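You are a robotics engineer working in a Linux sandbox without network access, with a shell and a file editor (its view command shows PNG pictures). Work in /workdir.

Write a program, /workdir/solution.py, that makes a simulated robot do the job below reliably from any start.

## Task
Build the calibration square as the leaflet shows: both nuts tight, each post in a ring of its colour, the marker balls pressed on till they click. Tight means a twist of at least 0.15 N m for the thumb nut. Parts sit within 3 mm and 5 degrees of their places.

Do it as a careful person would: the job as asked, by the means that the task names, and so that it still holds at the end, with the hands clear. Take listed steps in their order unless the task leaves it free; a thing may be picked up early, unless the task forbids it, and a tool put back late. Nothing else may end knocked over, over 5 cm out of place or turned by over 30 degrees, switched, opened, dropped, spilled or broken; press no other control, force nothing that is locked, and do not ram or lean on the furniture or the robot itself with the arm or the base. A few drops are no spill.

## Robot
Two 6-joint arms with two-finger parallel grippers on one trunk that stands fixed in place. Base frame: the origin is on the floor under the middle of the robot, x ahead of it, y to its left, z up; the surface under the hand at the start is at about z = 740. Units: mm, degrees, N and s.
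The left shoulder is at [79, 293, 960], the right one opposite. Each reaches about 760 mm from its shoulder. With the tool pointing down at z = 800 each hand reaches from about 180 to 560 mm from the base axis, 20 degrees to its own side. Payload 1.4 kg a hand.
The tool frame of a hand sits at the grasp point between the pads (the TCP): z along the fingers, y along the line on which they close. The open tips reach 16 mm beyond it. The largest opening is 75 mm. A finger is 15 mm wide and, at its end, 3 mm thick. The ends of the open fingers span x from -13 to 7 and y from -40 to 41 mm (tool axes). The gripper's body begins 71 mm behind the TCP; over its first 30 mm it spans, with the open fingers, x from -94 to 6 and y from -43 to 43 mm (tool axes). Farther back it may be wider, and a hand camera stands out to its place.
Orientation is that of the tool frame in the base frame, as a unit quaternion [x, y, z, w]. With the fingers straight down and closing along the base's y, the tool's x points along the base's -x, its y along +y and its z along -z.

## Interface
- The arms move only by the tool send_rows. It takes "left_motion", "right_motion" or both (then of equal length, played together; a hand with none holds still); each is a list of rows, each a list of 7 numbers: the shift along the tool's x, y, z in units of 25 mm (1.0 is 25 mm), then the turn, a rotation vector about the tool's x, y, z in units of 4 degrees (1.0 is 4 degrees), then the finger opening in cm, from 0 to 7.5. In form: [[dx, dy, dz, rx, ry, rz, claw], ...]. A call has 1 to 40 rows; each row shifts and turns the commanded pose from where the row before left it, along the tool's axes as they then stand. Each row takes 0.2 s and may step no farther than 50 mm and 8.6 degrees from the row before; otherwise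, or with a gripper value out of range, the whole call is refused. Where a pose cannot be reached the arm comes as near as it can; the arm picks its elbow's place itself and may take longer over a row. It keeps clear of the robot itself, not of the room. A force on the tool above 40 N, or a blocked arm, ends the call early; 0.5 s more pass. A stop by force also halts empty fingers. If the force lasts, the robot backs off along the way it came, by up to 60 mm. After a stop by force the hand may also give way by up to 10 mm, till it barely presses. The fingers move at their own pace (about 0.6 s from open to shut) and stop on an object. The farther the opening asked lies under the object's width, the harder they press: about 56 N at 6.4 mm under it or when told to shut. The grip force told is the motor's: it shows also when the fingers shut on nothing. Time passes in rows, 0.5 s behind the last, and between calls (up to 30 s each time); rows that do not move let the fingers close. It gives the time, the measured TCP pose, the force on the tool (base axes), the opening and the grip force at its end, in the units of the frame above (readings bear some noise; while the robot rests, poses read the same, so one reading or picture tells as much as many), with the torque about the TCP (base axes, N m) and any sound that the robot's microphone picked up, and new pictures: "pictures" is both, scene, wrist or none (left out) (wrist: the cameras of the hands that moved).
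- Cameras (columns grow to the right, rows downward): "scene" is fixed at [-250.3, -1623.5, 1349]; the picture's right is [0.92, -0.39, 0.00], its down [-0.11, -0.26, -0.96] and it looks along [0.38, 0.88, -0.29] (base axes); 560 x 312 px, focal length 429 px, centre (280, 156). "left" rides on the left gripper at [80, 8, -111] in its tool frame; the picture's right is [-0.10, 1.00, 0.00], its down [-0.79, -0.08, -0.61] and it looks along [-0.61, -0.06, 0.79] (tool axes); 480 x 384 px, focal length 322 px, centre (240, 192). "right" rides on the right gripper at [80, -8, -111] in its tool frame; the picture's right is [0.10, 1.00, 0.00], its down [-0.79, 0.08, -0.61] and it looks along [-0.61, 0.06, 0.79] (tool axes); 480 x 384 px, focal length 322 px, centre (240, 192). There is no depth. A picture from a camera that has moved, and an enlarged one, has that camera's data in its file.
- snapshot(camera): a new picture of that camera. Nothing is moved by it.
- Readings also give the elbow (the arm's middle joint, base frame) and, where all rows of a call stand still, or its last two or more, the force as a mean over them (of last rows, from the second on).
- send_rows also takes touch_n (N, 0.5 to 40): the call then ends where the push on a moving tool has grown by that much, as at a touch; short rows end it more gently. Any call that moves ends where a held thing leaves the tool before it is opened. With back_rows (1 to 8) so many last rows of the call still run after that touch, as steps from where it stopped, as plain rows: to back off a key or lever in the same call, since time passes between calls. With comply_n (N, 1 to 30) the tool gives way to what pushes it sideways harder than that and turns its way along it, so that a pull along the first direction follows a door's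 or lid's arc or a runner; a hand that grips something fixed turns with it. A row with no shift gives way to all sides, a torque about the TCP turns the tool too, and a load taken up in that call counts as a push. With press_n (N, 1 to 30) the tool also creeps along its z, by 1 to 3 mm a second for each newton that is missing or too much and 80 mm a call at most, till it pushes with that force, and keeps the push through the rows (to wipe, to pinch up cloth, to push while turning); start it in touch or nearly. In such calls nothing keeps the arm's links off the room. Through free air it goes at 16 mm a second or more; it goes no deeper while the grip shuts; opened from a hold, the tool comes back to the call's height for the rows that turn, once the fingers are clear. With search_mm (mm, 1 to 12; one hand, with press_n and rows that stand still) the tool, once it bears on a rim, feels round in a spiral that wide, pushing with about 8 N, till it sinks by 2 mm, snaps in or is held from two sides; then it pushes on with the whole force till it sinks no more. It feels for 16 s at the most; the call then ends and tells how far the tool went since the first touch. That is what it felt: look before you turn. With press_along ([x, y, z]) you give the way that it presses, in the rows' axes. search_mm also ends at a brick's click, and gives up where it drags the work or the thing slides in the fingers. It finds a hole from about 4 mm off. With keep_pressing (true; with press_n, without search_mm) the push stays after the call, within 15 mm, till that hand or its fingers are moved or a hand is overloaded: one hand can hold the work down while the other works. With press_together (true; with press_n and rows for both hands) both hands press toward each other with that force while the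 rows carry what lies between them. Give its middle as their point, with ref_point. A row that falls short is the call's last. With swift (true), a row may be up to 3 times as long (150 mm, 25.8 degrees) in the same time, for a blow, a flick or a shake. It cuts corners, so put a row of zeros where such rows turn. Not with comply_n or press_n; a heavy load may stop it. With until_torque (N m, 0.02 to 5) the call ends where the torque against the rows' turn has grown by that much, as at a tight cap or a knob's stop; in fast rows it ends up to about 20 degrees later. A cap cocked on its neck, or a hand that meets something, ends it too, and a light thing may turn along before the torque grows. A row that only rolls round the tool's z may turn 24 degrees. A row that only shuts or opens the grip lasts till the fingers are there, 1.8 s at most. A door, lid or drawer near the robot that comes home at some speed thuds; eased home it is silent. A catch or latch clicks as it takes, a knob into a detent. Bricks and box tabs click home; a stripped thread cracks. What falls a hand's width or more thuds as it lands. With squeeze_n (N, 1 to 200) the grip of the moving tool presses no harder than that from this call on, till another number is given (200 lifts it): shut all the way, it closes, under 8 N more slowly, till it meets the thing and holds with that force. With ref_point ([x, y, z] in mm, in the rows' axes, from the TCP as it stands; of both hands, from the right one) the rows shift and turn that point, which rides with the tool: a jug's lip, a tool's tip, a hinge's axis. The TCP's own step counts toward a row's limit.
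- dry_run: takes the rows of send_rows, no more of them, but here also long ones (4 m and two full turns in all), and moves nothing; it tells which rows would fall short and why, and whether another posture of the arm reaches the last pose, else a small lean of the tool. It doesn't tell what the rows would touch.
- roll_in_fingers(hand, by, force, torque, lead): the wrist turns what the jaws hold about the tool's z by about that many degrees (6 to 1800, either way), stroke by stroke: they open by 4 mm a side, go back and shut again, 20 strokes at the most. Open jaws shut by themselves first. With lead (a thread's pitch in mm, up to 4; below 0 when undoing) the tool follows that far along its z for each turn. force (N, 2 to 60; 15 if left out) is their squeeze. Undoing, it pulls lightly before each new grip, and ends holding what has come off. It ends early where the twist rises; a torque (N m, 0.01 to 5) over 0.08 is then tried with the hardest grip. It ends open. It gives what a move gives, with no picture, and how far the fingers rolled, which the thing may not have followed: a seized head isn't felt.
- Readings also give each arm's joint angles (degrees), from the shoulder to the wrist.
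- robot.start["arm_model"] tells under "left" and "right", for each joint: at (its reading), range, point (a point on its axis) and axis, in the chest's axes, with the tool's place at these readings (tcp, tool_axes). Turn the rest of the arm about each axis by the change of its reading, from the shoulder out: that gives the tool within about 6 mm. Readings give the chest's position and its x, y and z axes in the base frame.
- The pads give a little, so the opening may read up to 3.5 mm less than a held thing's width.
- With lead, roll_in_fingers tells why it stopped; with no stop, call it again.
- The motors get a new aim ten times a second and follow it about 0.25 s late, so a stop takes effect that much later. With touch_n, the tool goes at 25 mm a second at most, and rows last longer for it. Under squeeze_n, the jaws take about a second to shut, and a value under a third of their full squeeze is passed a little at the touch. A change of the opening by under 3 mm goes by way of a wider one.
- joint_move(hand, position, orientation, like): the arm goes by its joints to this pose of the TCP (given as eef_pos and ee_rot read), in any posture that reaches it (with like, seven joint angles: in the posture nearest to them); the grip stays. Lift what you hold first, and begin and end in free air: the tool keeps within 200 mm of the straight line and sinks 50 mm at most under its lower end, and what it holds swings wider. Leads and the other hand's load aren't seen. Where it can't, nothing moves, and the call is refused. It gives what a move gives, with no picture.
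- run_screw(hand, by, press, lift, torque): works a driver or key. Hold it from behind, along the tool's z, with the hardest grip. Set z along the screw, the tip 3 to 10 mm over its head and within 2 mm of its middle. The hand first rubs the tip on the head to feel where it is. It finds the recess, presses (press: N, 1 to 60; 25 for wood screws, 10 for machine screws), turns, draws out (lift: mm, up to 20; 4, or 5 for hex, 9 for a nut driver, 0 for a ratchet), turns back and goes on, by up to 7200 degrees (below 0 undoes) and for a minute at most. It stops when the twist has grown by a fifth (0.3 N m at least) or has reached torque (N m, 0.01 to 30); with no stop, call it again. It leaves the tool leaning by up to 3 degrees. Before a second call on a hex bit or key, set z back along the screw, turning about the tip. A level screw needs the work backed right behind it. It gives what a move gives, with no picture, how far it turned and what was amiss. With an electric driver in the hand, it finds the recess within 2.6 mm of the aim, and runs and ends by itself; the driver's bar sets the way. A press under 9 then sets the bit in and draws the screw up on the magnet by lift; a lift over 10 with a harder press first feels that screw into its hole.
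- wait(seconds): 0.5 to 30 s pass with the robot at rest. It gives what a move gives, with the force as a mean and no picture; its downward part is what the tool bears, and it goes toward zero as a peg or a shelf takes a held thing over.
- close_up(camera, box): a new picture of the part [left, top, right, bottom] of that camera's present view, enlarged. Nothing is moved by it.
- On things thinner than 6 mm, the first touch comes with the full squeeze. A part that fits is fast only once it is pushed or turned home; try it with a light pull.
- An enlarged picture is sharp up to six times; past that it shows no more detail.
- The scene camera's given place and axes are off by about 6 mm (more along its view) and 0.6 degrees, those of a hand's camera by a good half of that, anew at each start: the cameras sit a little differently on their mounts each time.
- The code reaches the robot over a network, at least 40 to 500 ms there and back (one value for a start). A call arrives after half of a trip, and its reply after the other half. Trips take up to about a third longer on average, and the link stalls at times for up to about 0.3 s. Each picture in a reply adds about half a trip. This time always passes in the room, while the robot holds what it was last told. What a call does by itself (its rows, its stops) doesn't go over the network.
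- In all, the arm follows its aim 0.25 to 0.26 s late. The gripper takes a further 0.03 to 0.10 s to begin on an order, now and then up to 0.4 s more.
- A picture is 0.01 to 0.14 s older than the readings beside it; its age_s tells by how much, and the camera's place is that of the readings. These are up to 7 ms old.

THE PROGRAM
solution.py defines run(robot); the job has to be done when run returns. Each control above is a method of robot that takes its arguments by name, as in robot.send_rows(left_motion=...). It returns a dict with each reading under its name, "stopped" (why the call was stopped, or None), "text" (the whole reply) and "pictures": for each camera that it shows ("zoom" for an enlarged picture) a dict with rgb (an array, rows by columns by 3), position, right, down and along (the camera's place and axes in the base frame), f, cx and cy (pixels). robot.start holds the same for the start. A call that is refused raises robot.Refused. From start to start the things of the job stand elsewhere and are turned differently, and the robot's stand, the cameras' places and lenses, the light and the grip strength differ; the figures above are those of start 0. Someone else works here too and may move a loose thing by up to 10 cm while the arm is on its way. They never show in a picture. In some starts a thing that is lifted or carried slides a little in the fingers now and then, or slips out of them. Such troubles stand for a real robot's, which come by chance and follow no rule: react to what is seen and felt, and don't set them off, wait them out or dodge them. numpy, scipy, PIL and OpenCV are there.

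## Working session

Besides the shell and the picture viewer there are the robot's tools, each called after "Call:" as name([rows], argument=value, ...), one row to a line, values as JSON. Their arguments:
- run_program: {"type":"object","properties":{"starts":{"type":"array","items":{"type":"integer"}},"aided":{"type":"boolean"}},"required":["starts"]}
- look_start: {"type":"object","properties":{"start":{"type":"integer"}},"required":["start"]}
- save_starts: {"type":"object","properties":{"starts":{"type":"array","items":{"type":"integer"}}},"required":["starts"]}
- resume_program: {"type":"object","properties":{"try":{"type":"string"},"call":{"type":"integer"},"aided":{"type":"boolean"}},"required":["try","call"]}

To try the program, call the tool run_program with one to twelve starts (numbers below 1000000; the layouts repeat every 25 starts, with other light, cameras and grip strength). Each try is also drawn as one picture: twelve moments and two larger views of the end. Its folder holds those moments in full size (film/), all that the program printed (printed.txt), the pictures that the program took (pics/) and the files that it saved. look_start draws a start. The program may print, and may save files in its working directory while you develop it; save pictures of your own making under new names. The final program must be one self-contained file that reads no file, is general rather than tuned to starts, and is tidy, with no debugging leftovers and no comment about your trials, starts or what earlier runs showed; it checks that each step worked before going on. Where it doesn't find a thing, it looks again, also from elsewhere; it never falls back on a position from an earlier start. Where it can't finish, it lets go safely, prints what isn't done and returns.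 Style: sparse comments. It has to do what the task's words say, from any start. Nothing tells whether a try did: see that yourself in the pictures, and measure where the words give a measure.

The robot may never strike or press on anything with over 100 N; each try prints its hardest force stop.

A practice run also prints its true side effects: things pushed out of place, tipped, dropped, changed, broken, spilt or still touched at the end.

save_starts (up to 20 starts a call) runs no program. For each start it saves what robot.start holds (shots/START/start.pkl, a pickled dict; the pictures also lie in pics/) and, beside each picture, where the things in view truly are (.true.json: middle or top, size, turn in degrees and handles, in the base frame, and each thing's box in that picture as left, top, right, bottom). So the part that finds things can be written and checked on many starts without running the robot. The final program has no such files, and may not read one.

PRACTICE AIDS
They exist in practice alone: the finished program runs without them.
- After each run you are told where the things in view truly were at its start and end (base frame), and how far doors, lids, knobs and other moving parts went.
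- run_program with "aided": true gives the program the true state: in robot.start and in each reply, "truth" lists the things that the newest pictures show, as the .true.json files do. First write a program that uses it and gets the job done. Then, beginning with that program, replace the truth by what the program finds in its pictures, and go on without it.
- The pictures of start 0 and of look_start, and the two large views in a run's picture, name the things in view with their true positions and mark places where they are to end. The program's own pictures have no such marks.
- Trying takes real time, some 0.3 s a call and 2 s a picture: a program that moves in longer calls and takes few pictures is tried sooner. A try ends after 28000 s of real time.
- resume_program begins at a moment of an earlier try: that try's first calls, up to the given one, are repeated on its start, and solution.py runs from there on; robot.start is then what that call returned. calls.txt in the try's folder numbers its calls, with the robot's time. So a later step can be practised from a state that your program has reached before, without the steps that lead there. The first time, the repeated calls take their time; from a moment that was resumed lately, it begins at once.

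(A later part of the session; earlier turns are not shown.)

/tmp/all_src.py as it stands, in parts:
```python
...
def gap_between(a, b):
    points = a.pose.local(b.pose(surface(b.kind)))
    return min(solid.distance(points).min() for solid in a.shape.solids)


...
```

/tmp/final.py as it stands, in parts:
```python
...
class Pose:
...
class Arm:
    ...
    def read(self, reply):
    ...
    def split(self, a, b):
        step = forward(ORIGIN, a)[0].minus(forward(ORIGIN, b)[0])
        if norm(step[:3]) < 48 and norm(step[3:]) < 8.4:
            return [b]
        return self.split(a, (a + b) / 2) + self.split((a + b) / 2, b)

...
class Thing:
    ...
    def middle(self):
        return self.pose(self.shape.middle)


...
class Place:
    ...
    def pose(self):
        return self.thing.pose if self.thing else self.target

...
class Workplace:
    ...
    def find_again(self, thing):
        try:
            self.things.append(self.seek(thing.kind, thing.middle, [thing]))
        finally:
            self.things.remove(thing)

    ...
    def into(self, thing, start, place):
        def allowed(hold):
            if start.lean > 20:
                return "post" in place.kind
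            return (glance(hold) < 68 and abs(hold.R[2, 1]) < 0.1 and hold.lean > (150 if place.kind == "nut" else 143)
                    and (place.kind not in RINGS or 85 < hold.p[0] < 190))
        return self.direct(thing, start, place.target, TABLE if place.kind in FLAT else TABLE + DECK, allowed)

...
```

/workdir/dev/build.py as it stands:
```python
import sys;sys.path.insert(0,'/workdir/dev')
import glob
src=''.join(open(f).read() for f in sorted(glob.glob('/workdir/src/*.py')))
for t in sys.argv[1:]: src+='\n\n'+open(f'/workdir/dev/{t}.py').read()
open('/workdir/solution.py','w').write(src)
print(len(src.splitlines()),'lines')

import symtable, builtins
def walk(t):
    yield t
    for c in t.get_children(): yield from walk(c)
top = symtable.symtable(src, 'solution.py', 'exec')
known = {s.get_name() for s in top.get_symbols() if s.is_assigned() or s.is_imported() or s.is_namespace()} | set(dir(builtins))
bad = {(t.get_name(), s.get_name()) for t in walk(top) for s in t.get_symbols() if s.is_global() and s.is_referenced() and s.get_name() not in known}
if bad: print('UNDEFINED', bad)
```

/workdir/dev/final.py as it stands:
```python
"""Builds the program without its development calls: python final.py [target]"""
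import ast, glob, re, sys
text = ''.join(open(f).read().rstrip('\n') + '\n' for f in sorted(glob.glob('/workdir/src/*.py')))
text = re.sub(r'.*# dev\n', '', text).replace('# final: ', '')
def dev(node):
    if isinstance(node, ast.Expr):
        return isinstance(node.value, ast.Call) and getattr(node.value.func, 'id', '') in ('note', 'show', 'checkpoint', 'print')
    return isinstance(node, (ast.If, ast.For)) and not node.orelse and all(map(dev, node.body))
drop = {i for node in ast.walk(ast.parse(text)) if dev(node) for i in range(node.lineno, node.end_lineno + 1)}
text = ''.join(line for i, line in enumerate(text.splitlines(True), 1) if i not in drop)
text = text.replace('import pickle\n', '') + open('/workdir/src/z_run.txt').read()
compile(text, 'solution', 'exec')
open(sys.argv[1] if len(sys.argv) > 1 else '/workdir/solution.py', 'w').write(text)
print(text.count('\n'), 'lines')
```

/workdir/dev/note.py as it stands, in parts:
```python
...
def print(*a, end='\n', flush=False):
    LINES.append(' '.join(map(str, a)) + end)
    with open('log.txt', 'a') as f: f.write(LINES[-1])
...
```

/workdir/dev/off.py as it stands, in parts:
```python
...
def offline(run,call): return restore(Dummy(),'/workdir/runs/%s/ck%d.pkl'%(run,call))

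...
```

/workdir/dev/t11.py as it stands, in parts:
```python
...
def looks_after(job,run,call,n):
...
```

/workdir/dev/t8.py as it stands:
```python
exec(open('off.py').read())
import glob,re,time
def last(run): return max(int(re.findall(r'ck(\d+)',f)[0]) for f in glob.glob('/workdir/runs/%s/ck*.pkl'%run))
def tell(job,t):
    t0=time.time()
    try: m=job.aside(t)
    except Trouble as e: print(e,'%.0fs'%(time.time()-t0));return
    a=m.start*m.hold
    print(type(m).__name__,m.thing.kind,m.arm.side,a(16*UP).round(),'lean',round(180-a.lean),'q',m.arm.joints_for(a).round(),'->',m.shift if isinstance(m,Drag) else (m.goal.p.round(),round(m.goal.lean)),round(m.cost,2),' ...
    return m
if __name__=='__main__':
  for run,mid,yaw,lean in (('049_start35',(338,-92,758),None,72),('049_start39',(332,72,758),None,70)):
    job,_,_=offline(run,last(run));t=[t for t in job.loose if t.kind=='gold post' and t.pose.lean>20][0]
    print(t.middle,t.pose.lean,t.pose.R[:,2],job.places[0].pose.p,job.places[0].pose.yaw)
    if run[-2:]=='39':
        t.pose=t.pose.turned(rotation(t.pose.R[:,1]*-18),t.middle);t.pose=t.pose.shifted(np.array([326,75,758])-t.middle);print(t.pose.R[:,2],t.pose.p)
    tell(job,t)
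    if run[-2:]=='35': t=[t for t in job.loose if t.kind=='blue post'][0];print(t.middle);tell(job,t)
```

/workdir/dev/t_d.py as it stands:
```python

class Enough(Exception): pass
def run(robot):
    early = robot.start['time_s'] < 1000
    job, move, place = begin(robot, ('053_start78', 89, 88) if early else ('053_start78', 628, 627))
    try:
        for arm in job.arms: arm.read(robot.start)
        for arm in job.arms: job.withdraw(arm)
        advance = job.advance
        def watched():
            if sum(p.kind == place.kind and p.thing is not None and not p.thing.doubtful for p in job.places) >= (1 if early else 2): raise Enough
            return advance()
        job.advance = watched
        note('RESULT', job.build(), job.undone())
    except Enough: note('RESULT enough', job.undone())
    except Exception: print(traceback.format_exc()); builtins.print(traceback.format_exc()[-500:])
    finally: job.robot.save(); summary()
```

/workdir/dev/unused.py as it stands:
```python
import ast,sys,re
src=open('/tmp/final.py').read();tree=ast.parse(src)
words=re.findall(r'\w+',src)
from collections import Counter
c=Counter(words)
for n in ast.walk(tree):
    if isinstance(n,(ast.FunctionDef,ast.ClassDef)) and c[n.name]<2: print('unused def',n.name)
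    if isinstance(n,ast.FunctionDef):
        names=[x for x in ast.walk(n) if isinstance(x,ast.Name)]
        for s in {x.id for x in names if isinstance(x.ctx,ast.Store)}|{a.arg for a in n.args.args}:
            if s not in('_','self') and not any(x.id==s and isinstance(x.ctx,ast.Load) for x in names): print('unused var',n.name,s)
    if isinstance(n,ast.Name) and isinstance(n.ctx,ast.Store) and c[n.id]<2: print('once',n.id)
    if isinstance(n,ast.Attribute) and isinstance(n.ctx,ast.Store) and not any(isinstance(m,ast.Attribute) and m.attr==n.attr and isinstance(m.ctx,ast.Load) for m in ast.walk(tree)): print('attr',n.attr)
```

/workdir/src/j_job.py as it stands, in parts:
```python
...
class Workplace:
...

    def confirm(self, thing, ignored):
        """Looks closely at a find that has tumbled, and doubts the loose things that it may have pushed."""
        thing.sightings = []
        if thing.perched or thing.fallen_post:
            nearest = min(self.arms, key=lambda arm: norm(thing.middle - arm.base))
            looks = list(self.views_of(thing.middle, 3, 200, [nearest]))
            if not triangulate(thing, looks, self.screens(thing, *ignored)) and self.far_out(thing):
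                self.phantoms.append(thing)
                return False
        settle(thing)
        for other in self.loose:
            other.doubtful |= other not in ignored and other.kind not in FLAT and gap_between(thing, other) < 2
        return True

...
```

Call:
resume_program(try="053_start78", call=89)

```text
start 78: the program ran to its end; ended at 278 s after 8 calls; force stops 0; side effects: none; picture: runs/054_start78/film.png
truly, at the start (base frame, mm): corner piece middle [308.0, 61.0, 756.0], turned -170.0 degrees; long arm middle [436.0, 38.0, 750.0], turned -108.0 degrees; short arm middle [339.0, 224.0, 750.0], turned 4.0 degrees; spirit level middle [329.0, 278.0, 749.0], turned -14.0 degrees; spirit level middle [356.0, 363.0, 749.0], turned -163.0 degrees; tall gold post middle [526.0, -263.0, 786.0], turned -89.0 degrees; short red post middle [222.0, -136.0, 759.0], turned -112.0 degrees; medium blue post middle [482.0, -309.0, 775.0], turned -89.0 degrees; short red post middle [635.0, -344.0, 759.0], turned 61.0 degrees; medium blue post middle [525.0, -218.0, 775.0], turned -89.0 degrees; tall gold post middle [527.0, -308.0, 786.0], turned -89.0 degrees; thumb nut middle [220.0, 346.0, 747.0], turned -167.0 degrees; thumb nut middle [533.0, 159.0, 747.0], turned 14.0 degrees; marker ball middle [545.0, -104.0, 754.0], turned -56.0 degrees; marker ball middle [600.0, -253.0, 754.0], turned 138.0 degrees; marker ball middle [496.0, -143.0, 754.0], turned 41.0 degrees
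truly, at the end (base frame, mm): corner piece middle [302.0, -26.0, 756.0], turned -90.0 degrees; long arm middle [275.0, -142.0, 750.0], turned -90.0 degrees; short arm middle [390.0, 3.0, 750.0], turned 0.0 degrees; spirit level middle [329.0, 278.0, 749.0], turned -14.0 degrees; spirit level middle [356.0, 363.0, 749.0], turned -163.0 degrees; tall gold post middle [526.0, -263.0, 786.0], turned -89.0 degrees; short red post middle [222.0, -136.0, 759.0], turned -112.0 degrees; medium blue post middle [482.0, -309.0, 775.0], turned -89.0 degrees; short red post middle [635.0, -344.0, 759.0], turned 61.0 degrees; medium blue post middle [525.0, -218.0, 775.0], turned -89.0 degrees; tall gold post middle [527.0, -308.0, 786.0], turned -89.0 degrees; thumb nut middle [220.0, 346.0, 747.0], turned -167.0 degrees; thumb nut middle [478.0, 108.0, 752.0], turned 29.0 degrees; marker ball middle [545.0, -104.0, 754.0], turned -56.0 degrees; marker ball middle [600.0, -253.0, 754.0], turned 138.0 degrees; marker ball middle [496.0, -143.0, 754.0], turned 41.0 degrees
.kind, thing.middle, [thing]))
                       ~~~~~~~~~^^^^^^^^^^^^^^^^^^^^^^^^^^^^^^^^^^^
  File "solution.py", line 1621, in seek
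    if thing and self.confirm(thing, ignored):
                 ~~~~~~~~~~~~^^^^^^^^^^^^^^^^
  File "solution.py", line 1977, in confirm
    point = place.pose((STUD, 0, DECK)) if place.kind in RINGS else place.thing.middle
                                                                    ^^^^^^^^^^^
AttributeError: 'Thing' object has no attribute 'thing'

moves 0 aside 0 descents 0 | RESULT', job.build(), job.undone())
```

```bash
cd /workdir; d=$(ls -d runs/* | tail -1); echo $d; cut -c1-180 $d/log.txt | head -70
```

```text
runs/054_start78
Traceback (most recent call last):
  File "solution.py", line 2626, in run
    note('RESULT', job.build(), job.undone())
                   ~~~~~~~~~^^
  File "solution.py", line 2509, in build
    if not self.advance():
           ~~~~~~~~~~~~^^
  File "solution.py", line 2624, in watched
    return advance()
  File "solution.py", line 2474, in advance
    self.inspect(places) if places else self.find_again(thing)
                                        ~~~~~~~~~~~~~~~^^^^^^^
  File "solution.py", line 1643, in find_again
    self.things.append(self.seek(thing.kind, thing.middle, [thing]))
                       ~~~~~~~~~^^^^^^^^^^^^^^^^^^^^^^^^^^^^^^^^^^^
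  File "solution.py", line 1621, in seek
    if thing and self.confirm(thing, ignored):
                 ~~~~~~~~~~~~^^^^^^^^^^^^^^^^
  File "solution.py", line 1977, in confirm
    point = place.pose((STUD, 0, DECK)) if place.kind in RINGS else place.thing.middle
                                                                    ^^^^^^^^^^^
AttributeError: 'Thing' object has no attribute 'thing'
```

```bash
cd /workdir; sed -i 's/self.confirm(thing, ignored)/self.examine(thing, ignored)/; s/def confirm(self, thing, ignored)/def examine(self, thing, ignored)/' src/j_job.py; grep -ho "^    def [a-z_]*" src/j_job.py src/k_inspect.py src/l_handling.py | sort | uniq -d; grep -ho "^def [a-z_]*" src/*.py | sort | uniq -d; python dev/build.py rec note hooks t_d
```

```text
    def __init__
2629 lines
```

Call:
resume_program(try="053_start78", call=89)

```text
start 78: the program ran to its end; ended at 311 s after 24 calls; force stops 0; side effects: none; picture: runs/055_start78/film.png
truly, at the start (base frame, mm): corner piece middle [308.0, 61.0, 756.0], turned -170.0 degrees; long arm middle [436.0, 38.0, 750.0], turned -108.0 degrees; short arm middle [339.0, 224.0, 750.0], turned 4.0 degrees; spirit level middle [329.0, 278.0, 749.0], turned -14.0 degrees; spirit level middle [356.0, 363.0, 749.0], turned -163.0 degrees; tall gold post middle [526.0, -263.0, 786.0], turned -89.0 degrees; short red post middle [222.0, -136.0, 759.0], turned -112.0 degrees; medium blue post middle [482.0, -309.0, 775.0], turned -89.0 degrees; short red post middle [635.0, -344.0, 759.0], turned 61.0 degrees; medium blue post middle [525.0, -218.0, 775.0], turned -89.0 degrees; tall gold post middle [527.0, -308.0, 786.0], turned -89.0 degrees; thumb nut middle [220.0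, 346.0, 747.0], turned -167.0 degrees; thumb nut middle [533.0, 159.0, 747.0], turned 14.0 degrees; marker ball middle [545.0, -104.0, 754.0], turned -56.0 degrees; marker ball middle [600.0, -253.0, 754.0], turned 138.0 degrees; marker ball middle [496.0, -143.0, 754.0], turned 41.0 degrees
truly, at the end (base frame, mm): corner piece middle [303.0, -26.0, 756.0], turned -90.0 degrees; long arm middle [275.0, -142.0, 750.0], turned -90.0 degrees; short arm middle [390.0, 3.0, 750.0], turned 0.0 degrees; spirit level middle [329.0, 278.0, 749.0], turned -14.0 degrees; spirit level middle [356.0, 363.0, 749.0], turned -163.0 degrees; tall gold post middle [526.0, -263.0, 786.0], turned -89.0 degrees; short red post middle [222.0, -136.0, 759.0], turned -112.0 degrees; medium blue post middle [482.0, -309.0, 775.0], turned -89.0 degrees; short red post middle [635.0, -344.0, 759.0], turned 61.0 degrees; medium blue post middle [525.0, -218.0, 775.0], turned -89.0 degrees; tall gold post middle [527.0, -308.0, 786.0], turned -89.0 degrees; thumb nut middle [327.0, 2.0, 773.0], turned -116.0 degrees; thumb nut middle [478.0, 108.0, 752.0], turned 29.0 degrees; marker ball middle [545.0, -104.0, 754.0], turned -56.0 degrees; marker ball middle [600.0, -253.0, 754.0], turned 138.0 degrees; marker ball middle [496.0, -143.0, 754.0], turned 41.0 degrees
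moves 1 aside 0 descents 1 | RESULT enough ['nut not in place', 'nut not tight', 'level not in place', 'level not in place', 'red post not
```

```bash
cd /workdir; d=$(ls -d runs/* | tail -1); echo $d; cut -c1-180 $d/log.txt | head -70
```

```text
runs/055_start78
 found nut [477.0 98.6 752.4] 124.59 90.0 2
[ck95 266s] MOVE nut left place [214.6 345.3 740.0] [321.4 0.0 765.5] 0.38 12.0
[v1] seen [0.8 -0.9 0.0 0.0 0.0 0.0] 0.88 51
 closed 24.8 [0.6 -1.3 0.1]
[ck101 286s] grip [0.2 0.0 0.1 0.0 -0.0 0.0] 1.0 30
 flat short arm [0.1 0.7 0.1 -0.0 -0.0 0.1] 0.89 430
[v2]   hover 2 [-0.3 0.3 -0.3]
 -0.2,-0.0,4.0 0.2,-0.5,-0.9 0.2,-0.6,-1.2   sunk [0.0 0.2 0.0] [1.4 -1.6 3.3]
 flat short arm [-0.3 0.1 0.2 -0.0 0.0 0.0] 0.81 83
 sits nut [0.3 -0.2 1.1 0.2 -0.6 0.0] 0.88 51
[v3] RESULT enough ['nut not in place', 'nut not tight', 'level not in place', 'level not in place', 'red post not in place', 'blue post not in place', 'red post not in place', 'bl
```

```bash
cd /workdir; sed -i 's/>= (1 if early else 2)/>= 2/' dev/t_d.py; python dev/build.py rec note hooks t_d
```

```text
2629 lines
```

Call:
resume_program(try="053_start78", call=89)

```text
start 78: the program ran to its end; ended at 422 s after 71 calls; force stops 0; side effects: none; picture: runs/056_start78/film.png
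truly, at the start (base frame, mm): corner piece middle [308.0, 61.0, 756.0], turned -170.0 degrees; long arm middle [436.0, 38.0, 750.0], turned -108.0 degrees; short arm middle [339.0, 224.0, 750.0], turned 4.0 degrees; spirit level middle [329.0, 278.0, 749.0], turned -14.0 degrees; spirit level middle [356.0, 363.0, 749.0], turned -163.0 degrees; tall gold post middle [526.0, -263.0, 786.0], turned -89.0 degrees; short red post middle [222.0, -136.0, 759.0], turned -112.0 degrees; medium blue post middle [482.0, -309.0, 775.0], turned -89.0 degrees; short red post middle [635.0, -344.0, 759.0], turned 61.0 degrees; medium blue post middle [525.0, -218.0, 775.0], turned -89.0 degrees; tall gold post middle [527.0, -308.0, 786.0], turned -89.0 degrees; thumb nut middle [220.0, 346.0, 747.0], turned -167.0 degrees; thumb nut middle [533.0, 159.0, 747.0], turned 14.0 degrees; marker ball middle [545.0, -104.0, 754.0], turned -56.0 degrees; marker ball middle [600.0, -253.0, 754.0], turned 138.0 degrees; marker ball middle [496.0, -143.0, 754.0], turned 41.0 degrees
truly, at the end (base frame, mm): corner piece middle [303.0, -26.0, 756.0], turned -90.0 degrees; long arm middle [275.0, -142.0, 750.0], turned -90.0 degrees; short arm middle [390.0, 3.0, 750.0], turned 0.0 degrees; spirit level middle [329.0, 278.0, 749.0], turned -14.0 degrees; spirit level middle [356.0, 363.0, 749.0], turned -163.0 degrees; tall gold post middle [526.0, -263.0, 786.0], turned -89.0 degrees; short red post middle [222.0, -136.0, 759.0], turned -112.0 degrees; medium blue post middle [482.0, -309.0, 775.0], turned -89.0 degrees; short red post middle [635.0, -344.0, 759.0], turned 61.0 degrees; medium blue post middle [525.0, -218.0, 775.0], turned -89.0 degrees; tall gold post middle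 [527.0, -308.0, 786.0], turned -89.0 degrees; thumb nut middle [327.0, 2.0, 773.0], turned -116.0 degrees; thumb nut middle [275.0, -50.0, 773.0], turned -97.0 degrees; marker ball middle [545.0, -104.0, 754.0], turned -56.0 degrees; marker ball middle [600.0, -253.0, 754.0], turned 138.0 degrees; marker ball middle [496.0, -143.0, 754.0], turned 41.0 degrees
moves 4 aside 2 descents 4 | RESULT enough ['nut not tight', 'nut not tight', 'level not in place', 'level not in place', 'red post not in
```

```bash
cd /workdir; d=$(ls -d runs/* | tail -1); echo $d; cut -c1-180 $d/log.txt | tail -n +10 | head -70
```

```text
runs/056_start78
 sits nut [0.3 -0.1 1.3 0.8 -0.9 0.0] 0.9 52
[v3][ck114 312s] MOVE nut left aside [477.1 98.4 752.4] [463.8 166.5 752.6] 0.19 6.0
[v4] seen [0.6 0.4 0.0 -0.0 -0.0 -1.4] 0.85 58
   again [0.4 0.4 -3.1]
   again [0.7 0.8 -2.1]
 closed 22.9 [0.2 -0.3 0.0]
[ck123 336s] grip [0.6 0.1 0.5 0.0 0.0 -0.1] 0.81 29
[v5]   hover 0 [0.2 0.0 -1.5]
 0.4,-0.0,-0.9   sunk [-0.1 0.1 -0.0] [-1.9 -1.0 2.4]
 left at [-0.4 -0.5 -0.1 -0.0 0.0 0.1] 0.82 56
[v6][ck130 352s] MOVE nut left aside [463.6 165.4 752.4] [457.2 160.0 742.6] 1.57 30.0
[v7] seen [0.3 1.2 0.0 -0.0 0.0 -0.5] 0.78 59
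 closed 23.0 [-0.1 -2.3 0.6]
[ck135 369s] grip [0.5 0.2 0.4 -0.1 -0.3 0.2] 0.85 40
[v8]   hover 0 [-1.1 0.4 0.3]
 0.6,0.2,-0.5 2.9,-1.3,-0.9   sunk [-0.3 -0.5 -0.2] [-2.3 1.0 3.7]
 left at [-3.1 -0.5 -2.0 0.3 -0.1 -0.1] 0.62 45
[v9][ck143 387s] MOVE nut left place [460.2 158.0 740.0] [269.8 -51.5 765.5] 0.02 0.0
[v10] seen [2.0 -0.5 -0.0 -0.0 0.0 0.0] 0.91 53
 closed 24.7 [-0.2 0.7 0.8]
[ck148 399s] grip [-0.0 0.1 0.1 0.0 0.1 -0.0] 1.0 30
 flat long arm [-0.6 -0.8 0.1 -0.0 -0.0 -0.3] 0.66 285
[v11]   hover 2 [0.4 0.1 0.8]
 0.3,0.5,4.1 0.2,0.2,0.2 0.2,0.2,-0.1   sunk [-0.2 0.1 0.1] [-0.8 0.5 3.7]
 flat long arm [-0.5 -0.6 0.3 0.0 -0.0 -0.1] 0.76 90
 sits nut [0.2 0.1 0.2 0.2 -0.2 0.0] 0.91 53
[v12] RESULT enough ['nut not tight', 'nut not tight', 'level not in place', 'level not in place', 'red post not in place', 'blue post not in place', 'red post not in place', 'blue
```

```bash
cd /workdir/dev; cat > /tmp/o5.py <<'E'
import os; os.chdir('/workdir/dev')
exec(open('t11.py').read().split("if __name__=='__main__':\n    job,move")[0])
R='053_start78'
job,move,place=offline(R,627)
for a in job.arms:a.held=None
looks=iter(looks_after(job,R,628,14))
job.views_of=lambda point,count,*a,**k:[l for _,l in zip(range(count),looks)] if not a else []
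move.thing.pose=move.thing.pose
job.find_again(move.thing)
print([(t.kind,t.middle.round()) for t in job.things if t.doubtful])
post=job.things[-1];print(post.middle,post.pose.lean)
ball=[t for t in job.things if t.doubtful][0];ball.pose=Pose((309,-116,740));ball.doubtful=False
print(gap_between(post,ball))
t0=time.time();m=job.into(post,post.pose,place);print(m and m.cost,time.time()-t0)
tell(job,post)
E
python /tmp/o5.py; cd ..; python dev/final.py /tmp/final.py; python dev/unused.py; awk 'length>120' /tmp/final.py; python -m pyflakes /tmp/final.py 2>/dev/null | head; grep -n "note\|show(\|checkpoint\|print(" /tmp/final.py
```

```text
 triangulated 0 [321.8 -110.2 745.8] 90.0
 triangulated 0 [321.8 -110.2 745.8] 90.0
 triangulated 0 [321.8 -110.2 745.8] 90.0
 found blue post [344.5 -127.3 746.5] 136.44 90.0 5
[('ball', array([ 319., -104.,  754.]))]
[ 321.78 -110.18  746.5 ] 89.99999999990324
-0.25654592408738264
None 0.6235735416412354
Move blue post left [ 332. -118.  742.] lean 6 q [-57.  67.  50.  54.  -0. -16.] -> (array([425., 174., 746.]), 90) 2.62 9s
2491 lines
unused def run
unused def __mul__
unused def __call__
attr around
2489:        print("Stopped by an error:", repr(error))
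2491:    print("The square is built." if built else "Not done: " + (", ".join(job.undone()) or "the last check") + ".")
```

```bash
cd /workdir; python dev/final.py; head -32 solution.py; grep -n "#" solution.py | grep -v -- "-----" | cut -c1-170; grep -n "\.around" solution.py; grep -n "open(\|pickle\|import " solution.py; cp -r src bak/src_0500; cp solution.py bak/solution_0500.py; python -c "
import importlib.util,time
t=time.time();s=importlib.util.spec_from_file_location('s','solution.py');m=importlib.util.module_from_spec(s);s.loader.exec_module(m);print('import ok',time.time()-t)"
```

```text
2491 lines
"""Builds the calibration square: corner piece, arms, thumb nuts, levels, posts and marker balls."""
import contextlib
import copy
import functools
import itertools
import math

import cv2
import numpy as np
from scipy import ndimage
from scipy.spatial import ConvexHull
from scipy.spatial.transform import Rotation

TABLE = 740.0
ORIGIN = np.zeros(3)
UP = np.array([0.0, 0.0, 1.0])
DOWN = np.diag([-1.0, 1.0, -1.0])


class Trouble(Exception):
    """A step did not work."""


class Lost(Trouble):
    """A thing has to be looked for again."""

    def __init__(self, thing, why="is not where it should be"):
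        super().__init__(f"the {thing.kind} {why}")
        self.thing = thing


class Stopped(Trouble):
466:                    # Blur makes a thing look a little larger or smaller, so its size counts for less.
538:# The ways a part can lie on the bench, upright first.
626:    # joint offsets, sag, shift and tilt of the base, shift and turn of the camera, play of the turret
803:# For each kind: the colour and place of a patch that gives it away, the patch's area, and points of known colour.
923:    needed = needed or (0.74 if kind == "corner piece" else 0.6)  # one of its plates alone fits when it is turned
1222:# Point between the pads, turn of the closing line, width there, the point's place along the fingers, and a cost.
1461:# How deep a part goes in after its first touch, the point of it that goes in first, and how high that may stay.
261:        self.points, self.tangents, self.colour, self.around = points, tangents, colour, around
2:import contextlib
3:import copy
4:import functools
5:import itertools
6:import math
8:import cv2
9:import numpy as np
10:from scipy import ndimage
11:from scipy.spatial import ConvexHull
12:from scipy.spatial.transform import Rotation
import ok 0.4235568046569824
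```

```bash
cd /workdir; sed -n 255,272p solution.py; grep -n "around" src/*.py | cut -c1-160
```

```text
class Mark:
    """A painted or drilled figure on an upward face."""

    def __init__(self, points, tangents, colour, around):
        self.points, self.tangents, self.colour, self.around = points, tangents, colour, around

    def outline(self, eye):
        return self.points, self.tangents, cross(self.tangents, UP), eye[2] > self.points[:, 2] + 10


def oval(centre, radius, colour, around, minor=None):
    radial, size = ring_points(36 if radius > 5 else 20), np.array([radius, minor or radius, 0])
    return Mark(centre + radial * size, unit(cross(UP, radial) * size), colour, around)


def strip(x0, x1, y0, y1, z, colour, around):
src/b_shapes.py:121:    def __init__(self, points, tangents, colour, around):
src/b_shapes.py:122:        self.points, self.tangents, self.colour, self.around = points, tangents, colour, around
src/b_shapes.py:128:def oval(centre, radius, colour, around, minor=None):
src/b_shapes.py:130:    return Mark(centre + radial * size, unit(cross(UP, radial) * size), colour, around)
src/b_shapes.py:133:def strip(x0, x1, y0, y1, z, colour, around):
src/b_shapes.py:137:                colour, around)
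src/b_shapes.py:158:            around = getattr(item, "around", "any")
src/b_shapes.py:160:                         np.full(len(keep), COLOURS.index(around)), keep))
src/g_finding.py:92:        around = self.sample(self.project(at - (height - 8) * UP + 16 * ring_points(12)))
src/g_finding.py:93:        if may_be_held and np.median(tint(around)) < WOOD:
src/j_job.py:156:        """Finds a loose thing that is not on the list: around a point first, then all over the bench."""
```

Call:
run_program(starts=[120,121,122,123,124,125,126,127,128,129])

```text
start 120: the program ran to its end; ended at 344 s after 114 calls; force stops 0; side effects: none; picture: runs/057_start120/film.png
truly, at the start (base frame, mm): corner piece middle [405.0, -82.0, 756.0], turned -56.0 degrees; long arm middle [523.0, -39.0, 750.0], turned -96.0 degrees; short arm middle [613.0, 3.0, 750.0], turned 94.0 degrees; spirit level middle [299.0, 45.0, 749.0], turned -120.0 degrees; spirit level middle [428.0, 104.0, 749.0], turned 93.0 degrees; tall gold post middle [569.0, -313.0, 786.0], turned -92.0 degrees; short red post middle [285.0, -109.0, 759.0], turned 171.0 degrees; medium blue post middle [523.0, -356.0, 775.0], turned -92.0 degrees; short red post middle [648.0, -344.0, 759.0], turned -175.0 degrees; medium blue post middle [571.0, -268.0, 775.0], turned -92.0 degrees; tall gold post middle [568.0, -358.0, 786.0], turned -92.0 degrees; thumb nut middle [444.0, 48.0, 747.0], turned 49.0 degrees; thumb nut middle [375.0, 44.0, 747.0], turned -108.0 degrees; marker ball middle [585.0, -204.0, 754.0], turned 65.0 degrees; marker ball middle [531.0, -451.0, 754.0], turned -101.0 degrees; marker ball middle [279.0, -364.0, 754.0], turned 171.0 degrees
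truly, at the end (base frame, mm): corner piece middle [337.0, -218.0, 756.0], turned -74.0 degrees; long arm middle [351.0, -19.0, 750.0], turned 0.0 degrees; short arm middle [613.0, 3.0, 750.0], turned 94.0 degrees; spirit level middle [299.0, 45.0, 749.0], turned -120.0 degrees; spirit level middle [428.0, 104.0, 749.0], turned 93.0 degrees; tall gold post middle [569.0, -313.0, 786.0], turned -92.0 degrees; short red post middle [285.0, -109.0, 759.0], turned 171.0 degrees; medium blue post middle [523.0, -356.0, 775.0], turned -92.0 degrees; short red post middle [648.0, -344.0, 759.0], turned -175.0 degrees; medium blue post middle [571.0, -268.0, 775.0], turned -92.0 degrees; tall gold post middle [568.0, -358.0, 786.0], turned -92.0 degrees; thumb nut middle [444.0, 48.0, 747.0], turned 49.0 degrees; thumb nut middle [375.0, 44.0, 747.0], turned -108.0 degrees; marker ball middle [585.0, -204.0, 754.0], turned 65.0 degrees; marker ball middle [531.0, -451.0, 754.0], turned -101.0 degrees; marker ball middle [279.0, -364.0, 754.0], turned 171.0 degrees
Stopped by an error: TypeError("unsupported operand type(s) for |: 'NoneType' and 'bool'")
Not done: long arm not in place, short arm not in place, nut not in place, nut not in place, level not in place, level not in place, red post not in place, blue post not in place, red post not in place, blue post not in place, gold post not in place, gold post not in place, ball not in place, ball not in place, ball not in place, ball not in place, ball not in place, ball not in place.

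start 121: the program ran to its end; ended at 217 s after 75 calls; force stops 0; side effects: none; picture: runs/057_start121/film.png
truly, at the start (base frame, mm): corner piece middle [487.0, 231.0, 756.0], turned -15.0 degrees; long arm middle [531.0, -169.0, 750.0], turned -86.0 degrees; short arm middle [401.0, 59.0, 750.0], turned 35.0 degrees; spirit level middle [380.0, 232.0, 749.0], turned 30.0 degrees; spirit level middle [527.0, 46.0, 749.0], turned 68.0 degrees; tall gold post middle [577.0, -380.0, 786.0], turned -90.0 degrees; short red post middle [537.0, -502.0, 759.0], turned -70.0 degrees; medium blue post middle [532.0, -425.0, 775.0], turned -90.0 degrees; short red post middle [630.0, -107.0, 759.0], turned 175.0 degrees; medium blue post middle [577.0, -335.0, 775.0], turned -90.0 degrees; tall gold post middle [577.0, -425.0, 786.0], turned -90.0 degrees; thumb nut middle [431.0, -68.0, 747.0], turned -144.0 degrees; thumb nut middle [632.0, 236.0, 747.0], turned -24.0 degrees; marker ball middle [285.0, -322.0, 754.0], turned 98.0 degrees; marker ball middle [594.0, -250.0, 754.0], turned 37.0 degrees; marker ball middle [387.0, -529.0, 754.0], turned 108.0 degrees
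truly, at the end (base frame, mm): corner piece middle [304.0, -102.0, 756.0], turned -46.0 degrees; long arm middle [488.0, -126.0, 750.0], turned -80.0 degrees; short arm middle [401.0, 59.0, 750.0], turned 35.0 degrees; spirit level middle [380.0, 232.0, 749.0], turned 30.0 degrees; spirit level middle [527.0, 46.0, 749.0], turned 68.0 degrees; tall gold post middle [577.0, -380.0, 786.0], turned -90.0 degrees; short red post middle [537.0, -502.0, 759.0], turned -70.0 degrees; medium blue post middle [532.0, -425.0, 775.0], turned -90.0 degrees; short red post middle [630.0, -107.0, 759.0], turned 175.0 degrees; medium blue post middle [577.0, -335.0, 775.0], turned -90.0 degrees; tall gold post middle [577.0, -425.0, 786.0], turned -90.0 degrees; thumb nut middle [431.0, -68.0, 747.0], turned -144.0 degrees; thumb nut middle [632.0, 236.0, 747.0], turned -24.0 degrees; marker ball middle [285.0, -322.0, 754.0], turned 98.0 degrees; marker ball middle [594.0, -250.0, 754.0], turned 37.0 degrees; marker ball middle [387.0, -529.0, 754.0], turned 108.0 degrees
Stopped by an error: TypeError("unsupported operand type(s) for |: 'NoneType' and 'bool'")
Not done: long arm not in place, short arm not in place, nut not in place, nut not in place, level not in place, level not in place, red post not in place, blue post not in place, red post not in place, blue post not in place, gold post not in place, gold post not in place, ball not in place, ball not in place, ball not in place, ball not in place, ball not in place, ball not in place.

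start 122: the program ran to its end; ended at 1681 s after 643 calls; force stops 0; side effects: none; picture: runs/057_start122/film.png
truly, at the start (base frame, mm): corner piece middle [296.0, -42.0, 756.0], turned -25.0 degrees; long arm middle [510.0, -90.0, 750.0], turned 72.0 degrees; short arm middle [417.0, 101.0, 750.0], turned 17.0 degrees; spirit level middle [301.0, 205.0, 749.0], turned -138.0 degrees; spirit level middle [234.0, 165.0, 749.0], turned 41.0 degrees; tall gold post middle [533.0, -389.0, 786.0], turned -89.0 degrees; short red post middle [376.0, -216.0, 759.0], turned -107.0 degrees; medium blue post middle [489.0, -435.0, 775.0], turned -89.0 degrees; short red post middle [708.0, -338.0, 759.0], turned -168.0 degrees; medium blue post middle [532.0, -344.0, 775.0], turned -89.0 degrees; tall gold post middle [534.0, -434.0, 786.0], turned -89.0 degrees; thumb nut middle [237.0, 288.0, 747.0], turned 47.0 degrees; thumb nut middle [503.0, 225.0, 747.0], turned -41.0 degrees; marker ball middle [297.0, -314.0, 754.0], turned -51.0 degrees; marker ball middle [414.0, 6.0, 754.0], turned -107.0 degrees; marker ball middle [233.0, -137.0, 754.0], turned -111.0 degrees
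truly, at the end (base frame, mm): corner piece middle [296.0, -40.0, 756.0], turned -26.0 degrees; long arm middle [388.0, -117.0, 750.0], turned -27.0 degrees; short arm middle [310.0, 51.0, 750.0], turned 64.0 degrees; spirit level middle [323.0, 77.0, 762.0], turned 64.0 degrees; spirit level middle [391.0, -119.0, 762.0], turned 153.0 degrees; tall gold post middle [345.0, 122.0, 788.0], turned -25.0 degrees; short red post middle [345.0, -95.0, 768.0], turned -90.0 degrees; medium blue post middle [300.0, 32.0, 777.0], turned -95.0 degrees; short red post middle [483.0, -165.0, 768.0], turned 163.0 degrees; medium blue post middle [438.0, -142.0, 777.0], turned 32.0 degrees; tall gold post middle [259.0, -53.0, 789.0], turned 80.0 degrees; thumb nut middle [306.0, -76.0, 767.0], turned 41.0 degrees; thumb nut middle [281.0, -6.0, 767.0], turned -128.0 degrees; marker ball middle [483.0, -165.0, 796.0], turned -99.0 degrees; marker ball middle [345.0, 122.0, 836.0], turned -96.0 degrees; marker ball middle [438.0, -142.0, 814.0], turned -26.0 degrees
The square is built.

start 123: the program ran to its end; ended at 254 s after 89 calls; force stops 0; side effects: none; picture: runs/057_start123/film.png
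truly, at the start (base frame, mm): corner piece middle [512.0, -85.0, 756.0], turned 3.0 degrees; long arm middle [591.0, -32.0, 750.0], turned -90.0 degrees; short arm middle [474.0, 291.0, 750.0], turned 3.0 degrees; spirit level middle [438.0, 128.0, 749.0], turned -51.0 degrees; spirit level middle [655.0, 246.0, 749.0], turned 1.0 degrees; tall gold post middle [627.0, -280.0, 786.0], turned -90.0 degrees; short red post middle [518.0, 141.0, 759.0], turned -149.0 degrees; medium blue post middle [582.0, -325.0, 775.0], turned -90.0 degrees; short red post middle [393.0, -225.0, 759.0], turned 153.0 degrees; medium blue post middle [627.0, -235.0, 775.0], turned -90.0 degrees; tall gold post middle [627.0, -325.0, 786.0], turned -90.0 degrees; thumb nut middle [491.0, 97.0, 747.0], turned -87.0 degrees; thumb nut middle [420.0, 17.0, 747.0], turned 0.0 degrees; marker ball middle [673.0, -86.0, 754.0], turned -76.0 degrees; marker ball middle [719.0, -289.0, 754.0], turned -122.0 degrees; marker ball middle [392.0, -113.0, 754.0], turned 142.0 degrees
truly, at the end (base frame, mm): corner piece middle [348.0, 10.0, 756.0], turned -90.0 degrees; long arm middle [321.0, -105.0, 750.0], turned -89.0 degrees; short arm middle [474.0, 291.0, 750.0], turned 3.0 degrees; spirit level middle [438.0, 128.0, 749.0], turned -51.0 degrees; spirit level middle [655.0, 246.0, 749.0], turned 1.0 degrees; tall gold post middle [627.0, -280.0, 786.0], turned -90.0 degrees; short red post middle [518.0, 141.0, 759.0], turned -149.0 degrees; medium blue post middle [582.0, -325.0, 775.0], turned -90.0 degrees; short red post middle [393.0, -225.0, 759.0], turned 153.0 degrees; medium blue post middle [627.0, -235.0, 775.0], turned -90.0 degrees; tall gold post middle [627.0, -325.0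, 786.0], turned -90.0 degrees; thumb nut middle [491.0, 97.0, 747.0], turned -87.0 degrees; thumb nut middle [387.0, -76.0, 747.0], turned 2.0 degrees; marker ball middle [673.0, -86.0, 754.0], turned -76.0 degrees; marker ball middle [719.0, -289.0, 754.0], turned -122.0 degrees; marker ball middle [392.0, -113.0, 754.0], turned 142.0 degrees
Stopped by an error: TypeError("unsupported operand type(s) for |: 'NoneType' and 'bool'")
Not done: short arm not in place, nut not in place, nut not in place, level not in place, level not in place, red post not in place, blue post not in place, red post not in place, blue post not in place, gold post not in place, gold post not in place, ball not in place, ball not in place, ball not in place, ball not in place, ball not in place, ball not in place.

start 124: the program ran to its end; ended at 252 s after 64 calls; force stops 0; side effects: none; picture: runs/057_start124/film.png
truly, at the start (base frame, mm): corner piece middle [409.0, 141.0, 756.0], turned 79.0 degrees; long arm middle [640.0, -100.0, 750.0], turned -90.0 degrees; short arm middle [692.0, -64.0, 750.0], turned 89.0 degrees; spirit level middle [467.0, -104.0, 749.0], turned -113.0 degrees; spirit level middle [388.0, 287.0, 749.0], turned 68.0 degrees; tall gold post middle [556.0, -390.0, 786.0], turned -100.0 degrees; short red post middle [490.0, -44.0, 759.0], turned -127.0 degrees; medium blue post middle [504.0, -426.0, 775.0], turned -100.0 degrees; short red post middle [524.0, -197.0, 759.0], turned -147.0 degrees; medium blue post middle [564.0, -345.0, 775.0], turned -100.0 degrees; tall gold post middle [549.0, -434.0, 786.0], turned -100.0 degrees; thumb nut middle [531.0, 53.0, 747.0], turned 88.0 degrees; thumb nut middle [480.0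, 283.0, 747.0], turned 126.0 degrees; marker ball middle [683.0, -317.0, 754.0], turned -147.0 degrees; marker ball middle [431.0, -309.0, 762.0], turned -141.0 degrees; marker ball middle [593.0, 14.0, 754.0], turned 168.0 degrees
truly, at the end (base frame, mm): corner piece middle [399.0, 111.0, 756.0], turned -91.0 degrees; long arm middle [604.0, -97.0, 750.0], turned -114.0 degrees; short arm middle [692.0, -64.0, 750.0], turned 89.0 degrees; spirit level middle [467.0, -104.0, 749.0], turned -113.0 degrees; spirit level middle [388.0, 287.0, 749.0], turned 68.0 degrees; tall gold post middle [556.0, -390.0, 786.0], turned -100.0 degrees; short red post middle [490.0, -44.0, 759.0], turned -127.0 degrees; medium blue post middle [504.0, -426.0, 775.0], turned -100.0 degrees; short red post middle [482.0, -240.0, 760.0], turned 170.0 degrees; medium blue post middle [564.0, -345.0, 775.0], turned -100.0 degrees; tall gold post middle [549.0, -434.0, 786.0], turned -100.0 degrees; thumb nut middle [531.0, 53.0, 747.0], turned 88.0 degrees; thumb nut middle [480.0, 283.0, 747.0], turned 126.0 degrees; marker ball middle [683.0, -317.0, 754.0], turned -147.0 degrees; marker ball middle [431.0, -309.0, 762.0], turned -141.0 degrees; marker ball middle [593.0, 14.0, 754.0], turned 168.0 degrees
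Stopped by an error: TypeError("unsupported operand type(s) for |: 'NoneType' and 'bool'")
Not done: long arm not in place, short arm not in place, nut not in place, nut not in place, level not in place, level not in place, red post not in place, blue post not in place, red post not in place, blue post not in place, gold post not in place, gold post not in place, ball not in place, ball not in place, ball not in place, ball not in place, ball not in place, ball not in place.

start 125: the program ran to its end; ended at 1647 s after 646 calls; force stops 0; side effects: none; picture: runs/057_start125/film.png
truly, at the start (base frame, mm): corner piece middle [492.0, 277.0, 756.0], turned 17.0 degrees; long arm middle [500.0, 22.0, 750.0], turned -102.0 degrees; short arm middle [341.0, -32.0, 750.0], turned 16.0 degrees; spirit level middle [265.0, 81.0, 749.0], turned 169.0 degrees; spirit level middle [393.0, 75.0, 749.0], turned 126.0 degrees; tall gold post middle [517.0, -332.0, 786.0], turned -92.0 degrees; short red post middle [277.0, -243.0, 759.0], turned -102.0 degrees; medium blue post middle [471.0, -376.0, 775.0], turned -92.0 degrees; short red post middle [462.0, -218.0, 759.0], turned 11.0 degrees; medium blue post middle [519.0, -287.0, 775.0], turned -92.0 degrees; tall gold post middle [516.0, -377.0, 786.0], turned -92.0 degrees; thumb nut middle [356.0, 304.0, 747.0], turned -133.0 degrees; thumb nut middle [337.0, 100.0, 747.0], turned -24.0 degrees; marker ball middle [342.0, -501.0, 754.0], turned 94.0 degrees; marker ball middle [531.0, -142.0, 754.0], turned 34.0 degrees; marker ball middle [335.0, -135.0, 754.0], turned 72.0 degrees
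truly, at the end (base frame, mm): corner piece middle [303.0, 107.0, 756.0], turned -62.0 degrees; long arm middle [336.0, -7.0, 750.0], turned -60.0 degrees; short arm middle [368.0, 173.0, 750.0], turned 28.0 degrees; spirit level middle [338.0, -10.0, 762.0], turned 120.0 degrees; tall gold post middle [438.0, 211.0, 788.0], turned 111.0 degrees; short red post middle [312.0, 36.0, 768.0], turned -48.0 degrees; medium blue post middle [350.0, 164.0, 777.0], turned -22.0 degrees; short red post middle [389.0, -99.0, 768.0], turned 24.0 degrees; medium blue post middle [364.0, -55.0, 777.0], turned -127.0 degrees; tall gold post middle [265.0, 118.0, 789.0], turned -35.0 degrees; thumb nut middle [290.0, 73.0, 767.0], turned 149.0 degrees; thumb nut middle [311.0, 143.0, 767.0], turned -59.0 degrees; marker ball middle [265.0, 118.0, 836.0], turned -66.0 degrees; marker ball middle [312.0, 36.0, 796.0], turned 151.0 degrees; marker ball middle [350.0, 164.0, 814.0], turned -157.0 degrees; marker ball middle [438.0, 211.0, 836.0], turned -62.0 degrees
The square is built.

start 126: the program ran to its end; ended at 1517 s after 593 calls; force stops 0; side effects: none; picture: runs/057_start126/film.png
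truly, at the start (base frame, mm): corner piece middle [264.0, -315.0, 756.0], turned -108.0 degrees; long arm middle [490.0, -200.0, 750.0], turned -90.0 degrees; short arm middle [325.0, 90.0, 750.0], turned -79.0 degrees; spirit level middle [407.0, 67.0, 749.0], turned -63.0 degrees; spirit level middle [546.0, 158.0, 749.0], turned -19.0 degrees; tall gold post middle [510.0, -414.0, 786.0], turned -88.0 degrees; short red post middle [573.0, -341.0, 759.0], turned -95.0 degrees; medium blue post middle [466.0, -460.0, 775.0], turned -88.0 degrees; short red post middle [414.0, -512.0, 759.0], turned -146.0 degrees; medium blue post middle [509.0, -369.0, 775.0], turned -88.0 degrees; tall gold post middle [511.0, -459.0, 786.0], turned -88.0 degrees; thumb nut middle [534.0, 32.0, 747.0], turned 139.0 degrees; thumb nut middle [312.0, 261.0, 747.0], turned -159.0 degrees; marker ball middle [544.0, -192.0, 754.0], turned 179.0 degrees; marker ball middle [277.0, -474.0, 754.0], turned 100.0 degrees; marker ball middle [412.0, -205.0, 754.0], turned -35.0 degrees
truly, at the end (base frame, mm): corner piece middle [365.0, -132.0, 756.0], turned 119.0 degrees; long arm middle [333.0, -17.0, 750.0], turned 119.0 degrees; short arm middle [302.0, -199.0, 750.0], turned -151.0 degrees; spirit level middle [277.0, -214.0, 762.0], turned 29.0 degrees; spirit level middle [331.0, -13.0, 762.0], turned -61.0 degrees; tall gold post middle [233.0, -238.0, 788.0], turned 97.0 degrees; short red post middle [281.0, 76.0, 768.0], turned -138.0 degrees; medium blue post middle [305.0, 32.0, 777.0], turned -5.0 degrees; medium blue post middle [320.0, -189.0, 777.0], turned -103.0 degrees; thumb nut middle [357.0, -168.0, 767.0], turned 89.0 degrees; marker ball middle [233.0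, -238.0, 836.0], turned 154.0 degrees; marker ball middle [281.0, 76.0, 796.0], turned -108.0 degrees; marker ball middle [305.0, 32.0, 814.0], turned 139.0 degrees; marker ball middle [320.0, -189.0, 814.0], turned 118.0 degrees; marker holder middle [439.0, -415.0, 749.0], turned -88.0 degrees; aerial middle [505.0, 485.0, 788.0], turned 0.0 degrees
The square is built.

start 127: the program ran to its end; ended at 1686 s after 695 calls; force stops 0; side effects: none; picture: runs/057_start127/film.png
truly, at the start (base frame, mm): corner piece middle [384.0, -66.0, 756.0], turned -171.0 degrees; long arm middle [565.0, -157.0, 750.0], turned -77.0 degrees; short arm middle [420.0, 51.0, 750.0], turned -160.0 degrees; spirit level middle [556.0, 84.0, 749.0], turned -72.0 degrees; spirit level middle [457.0, 276.0, 749.0], turned 94.0 degrees; tall gold post middle [612.0, -400.0, 786.0], turned -88.0 degrees; short red post middle [609.0, -534.0, 759.0], turned 78.0 degrees; medium blue post middle [569.0, -446.0, 775.0], turned -88.0 degrees; short red post middle [473.0, -166.0, 759.0], turned -55.0 degrees; medium blue post middle [611.0, -355.0, 775.0], turned -88.0 degrees; tall gold post middle [614.0, -445.0, 786.0], turned -88.0 degrees; thumb nut middle [647.0, 228.0, 747.0], turned -35.0 degrees; thumb nut middle [645.0, 132.0, 747.0], turned -46.0 degrees; marker ball middle [359.0, -208.0, 754.0], turned 52.0 degrees; marker ball middle [542.0, -509.0, 754.0], turned -160.0 degrees; marker ball middle [482.0, -296.0, 754.0], turned 106.0 degrees
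truly, at the end (base frame, mm): corner piece middle [348.0, -71.0, 756.0], turned -2.0 degrees; long arm middle [462.0, -101.0, 750.0], turned -2.0 degrees; short arm middle [322.0, 19.0, 750.0], turned 89.0 degrees; spirit level middle [466.0, -102.0, 762.0], turned 179.0 degrees; short red post middle [414.0, -100.0, 768.0], turned 121.0 degrees; short red post middle [569.0, -104.0, 768.0], turned 52.0 degrees; medium blue post middle [519.0, -103.0, 777.0], turned -60.0 degrees; tall gold post middle [319.0, -98.0, 789.0], turned -38.0 degrees; thumb nut middle [371.0, -99.0, 767.0], turned -113.0 degrees; thumb nut middle [321.0, -45.0, 767.0], turned -119.0 degrees; marker ball middle [569.0, -104.0, 796.0], turned 65.0 degrees; marker ball middle [319.0, -98.0, 836.0], turned 165.0 degrees; marker ball middle [414.0, -100.0, 796.0], turned 134.0 degrees; marker ball middle [519.0, -103.0, 814.0], turned -123.0 degrees; marker ball middle [322.0, -2.0, 814.0], turned 106.0 degrees; blue data lead middle [398.0, -605.0, 743.0]
The square is built.

start 128: the program ran to its end; ended at 1460 s after 625 calls; force stops 0; side effects: none; picture: runs/057_start128/film.png
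truly, at the start (base frame, mm): corner piece middle [308.0, 61.0, 756.0], turned -170.0 degrees; long arm middle [436.0, 38.0, 750.0], turned -108.0 degrees; short arm middle [339.0, 224.0, 750.0], turned 4.0 degrees; spirit level middle [329.0, 278.0, 749.0], turned -14.0 degrees; spirit level middle [356.0, 363.0, 749.0], turned -163.0 degrees; tall gold post middle [526.0, -263.0, 786.0], turned -89.0 degrees; short red post middle [222.0, -136.0, 759.0], turned -112.0 degrees; medium blue post middle [482.0, -309.0, 775.0], turned -89.0 degrees; short red post middle [635.0, -344.0, 759.0], turned 61.0 degrees; medium blue post middle [525.0, -218.0, 775.0], turned -89.0 degrees; tall gold post middle [527.0, -308.0, 786.0], turned -89.0 degrees; thumb nut middle [220.0, 346.0, 747.0], turned -167.0 degrees; thumb nut middle [533.0, 159.0, 747.0], turned 14.0 degrees; marker ball middle [545.0, -104.0, 754.0], turned -56.0 degrees; marker ball middle [600.0, -253.0, 754.0], turned 138.0 degrees; marker ball middle [496.0, -143.0, 754.0], turned 41.0 degrees
truly, at the end (base frame, mm): corner piece middle [303.0, -26.0, 756.0], turned -90.0 degrees; long arm middle [276.0, -142.0, 750.0], turned -90.0 degrees; short arm middle [391.0, 2.0, 750.0], turned 0.0 degrees; spirit level middle [276.0, -145.0, 762.0], turned -90.0 degrees; spirit level middle [420.0, 2.0, 762.0], turned -179.0 degrees; tall gold post middle [275.0, 2.0, 789.0], turned -130.0 degrees; short red post middle [276.0, -248.0, 768.0], turned -165.0 degrees; medium blue post middle [276.0, -199.0, 777.0], turned -47.0 degrees; short red post middle [275.0, -93.0, 768.0], turned 124.0 degrees; medium blue post middle [370.0, 2.0, 777.0], turned -129.0 degrees; tall gold post middle [470.0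, 3.0, 788.0], turned -61.0 degrees; thumb nut middle [327.0, 2.0, 767.0], turned 11.0 degrees; thumb nut middle [275.0, -50.0, 767.0], turned -103.0 degrees; marker ball middle [370.0, 2.0, 814.0], turned -18.0 degrees; marker ball middle [470.0, 3.0, 836.0], turned 165.0 degrees; marker ball middle [276.0, -248.0, 796.0], turned 9.0 degrees
The square is built.

start 129: the program ran to its end; ended at 1835 s after 764 calls; force stops 0; side effects: none; picture: runs/057_start129/film.png
truly, at the start (base frame, mm): corner piece middle [377.0, 9.0, 756.0], turned 109.0 degrees; long arm middle [560.0, -12.0, 750.0], turned -109.0 degrees; short arm middle [364.0, 200.0, 750.0], turned -172.0 degrees; spirit level middle [309.0, 116.0, 749.0], turned -121.0 degrees; spirit level middle [532.0, 162.0, 749.0], turned -111.0 degrees; tall gold post middle [592.0, -288.0, 786.0], turned -88.0 degrees; short red post middle [646.0, -377.0, 759.0], turned 97.0 degrees; medium blue post middle [549.0, -335.0, 775.0], turned -88.0 degrees; short red post middle [454.0, -350.0, 767.0], turned -144.0 degrees; medium blue post middle [590.0, -243.0, 775.0], turned -88.0 degrees; tall gold post middle [594.0, -333.0, 786.0], turned -88.0 degrees; thumb nut middle [607.0, 295.0, 747.0], turned 137.0 degrees; thumb nut middle [297.0, 310.0, 747.0], turned -82.0 degrees; marker ball middle [523.0, -403.0, 754.0], turned 61.0 degrees; marker ball middle [349.0, -189.0, 754.0], turned 20.0 degrees; marker ball middle [431.0, -215.0, 751.0], turned 166.0 degrees
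truly, at the end (base frame, mm): corner piece middle [309.0, -94.0, 756.0], turned -64.0 degrees; long arm middle [336.0, -210.0, 750.0], turned -64.0 degrees; short arm middle [376.0, -31.0, 750.0], turned 26.0 degrees; spirit level middle [337.0, -213.0, 762.0], turned 117.0 degrees; spirit level middle [403.0, -18.0, 762.0], turned -154.0 degrees; tall gold post middle [447.0, 4.0, 788.0], turned -53.0 degrees; short red post middle [384.0, -305.0, 768.0], turned 106.0 degrees; medium blue post middle [357.0, -40.0, 777.0], turned 36.0 degrees; short red post middle [314.0, -167.0, 768.0], turned -103.0 degrees; medium blue post middle [361.0, -260.0, 777.0], turned 170.0 degrees; tall gold post middle [272.0, -81.0, 789.0], turned 68.0 degrees; thumb nut middle [295.0, -128.0, 767.0], turned 22.0 degrees; thumb nut middle [319.0, -59.0, 767.0], turned 176.0 degrees; marker ball middle [314.0, -167.0, 796.0], turned 123.0 degrees; marker ball middle [361.0, -260.0, 814.0], turned 3.0 degrees; marker ball middle [447.0, 4.0, 836.0], turned 117.0 degrees
The square is built.
```

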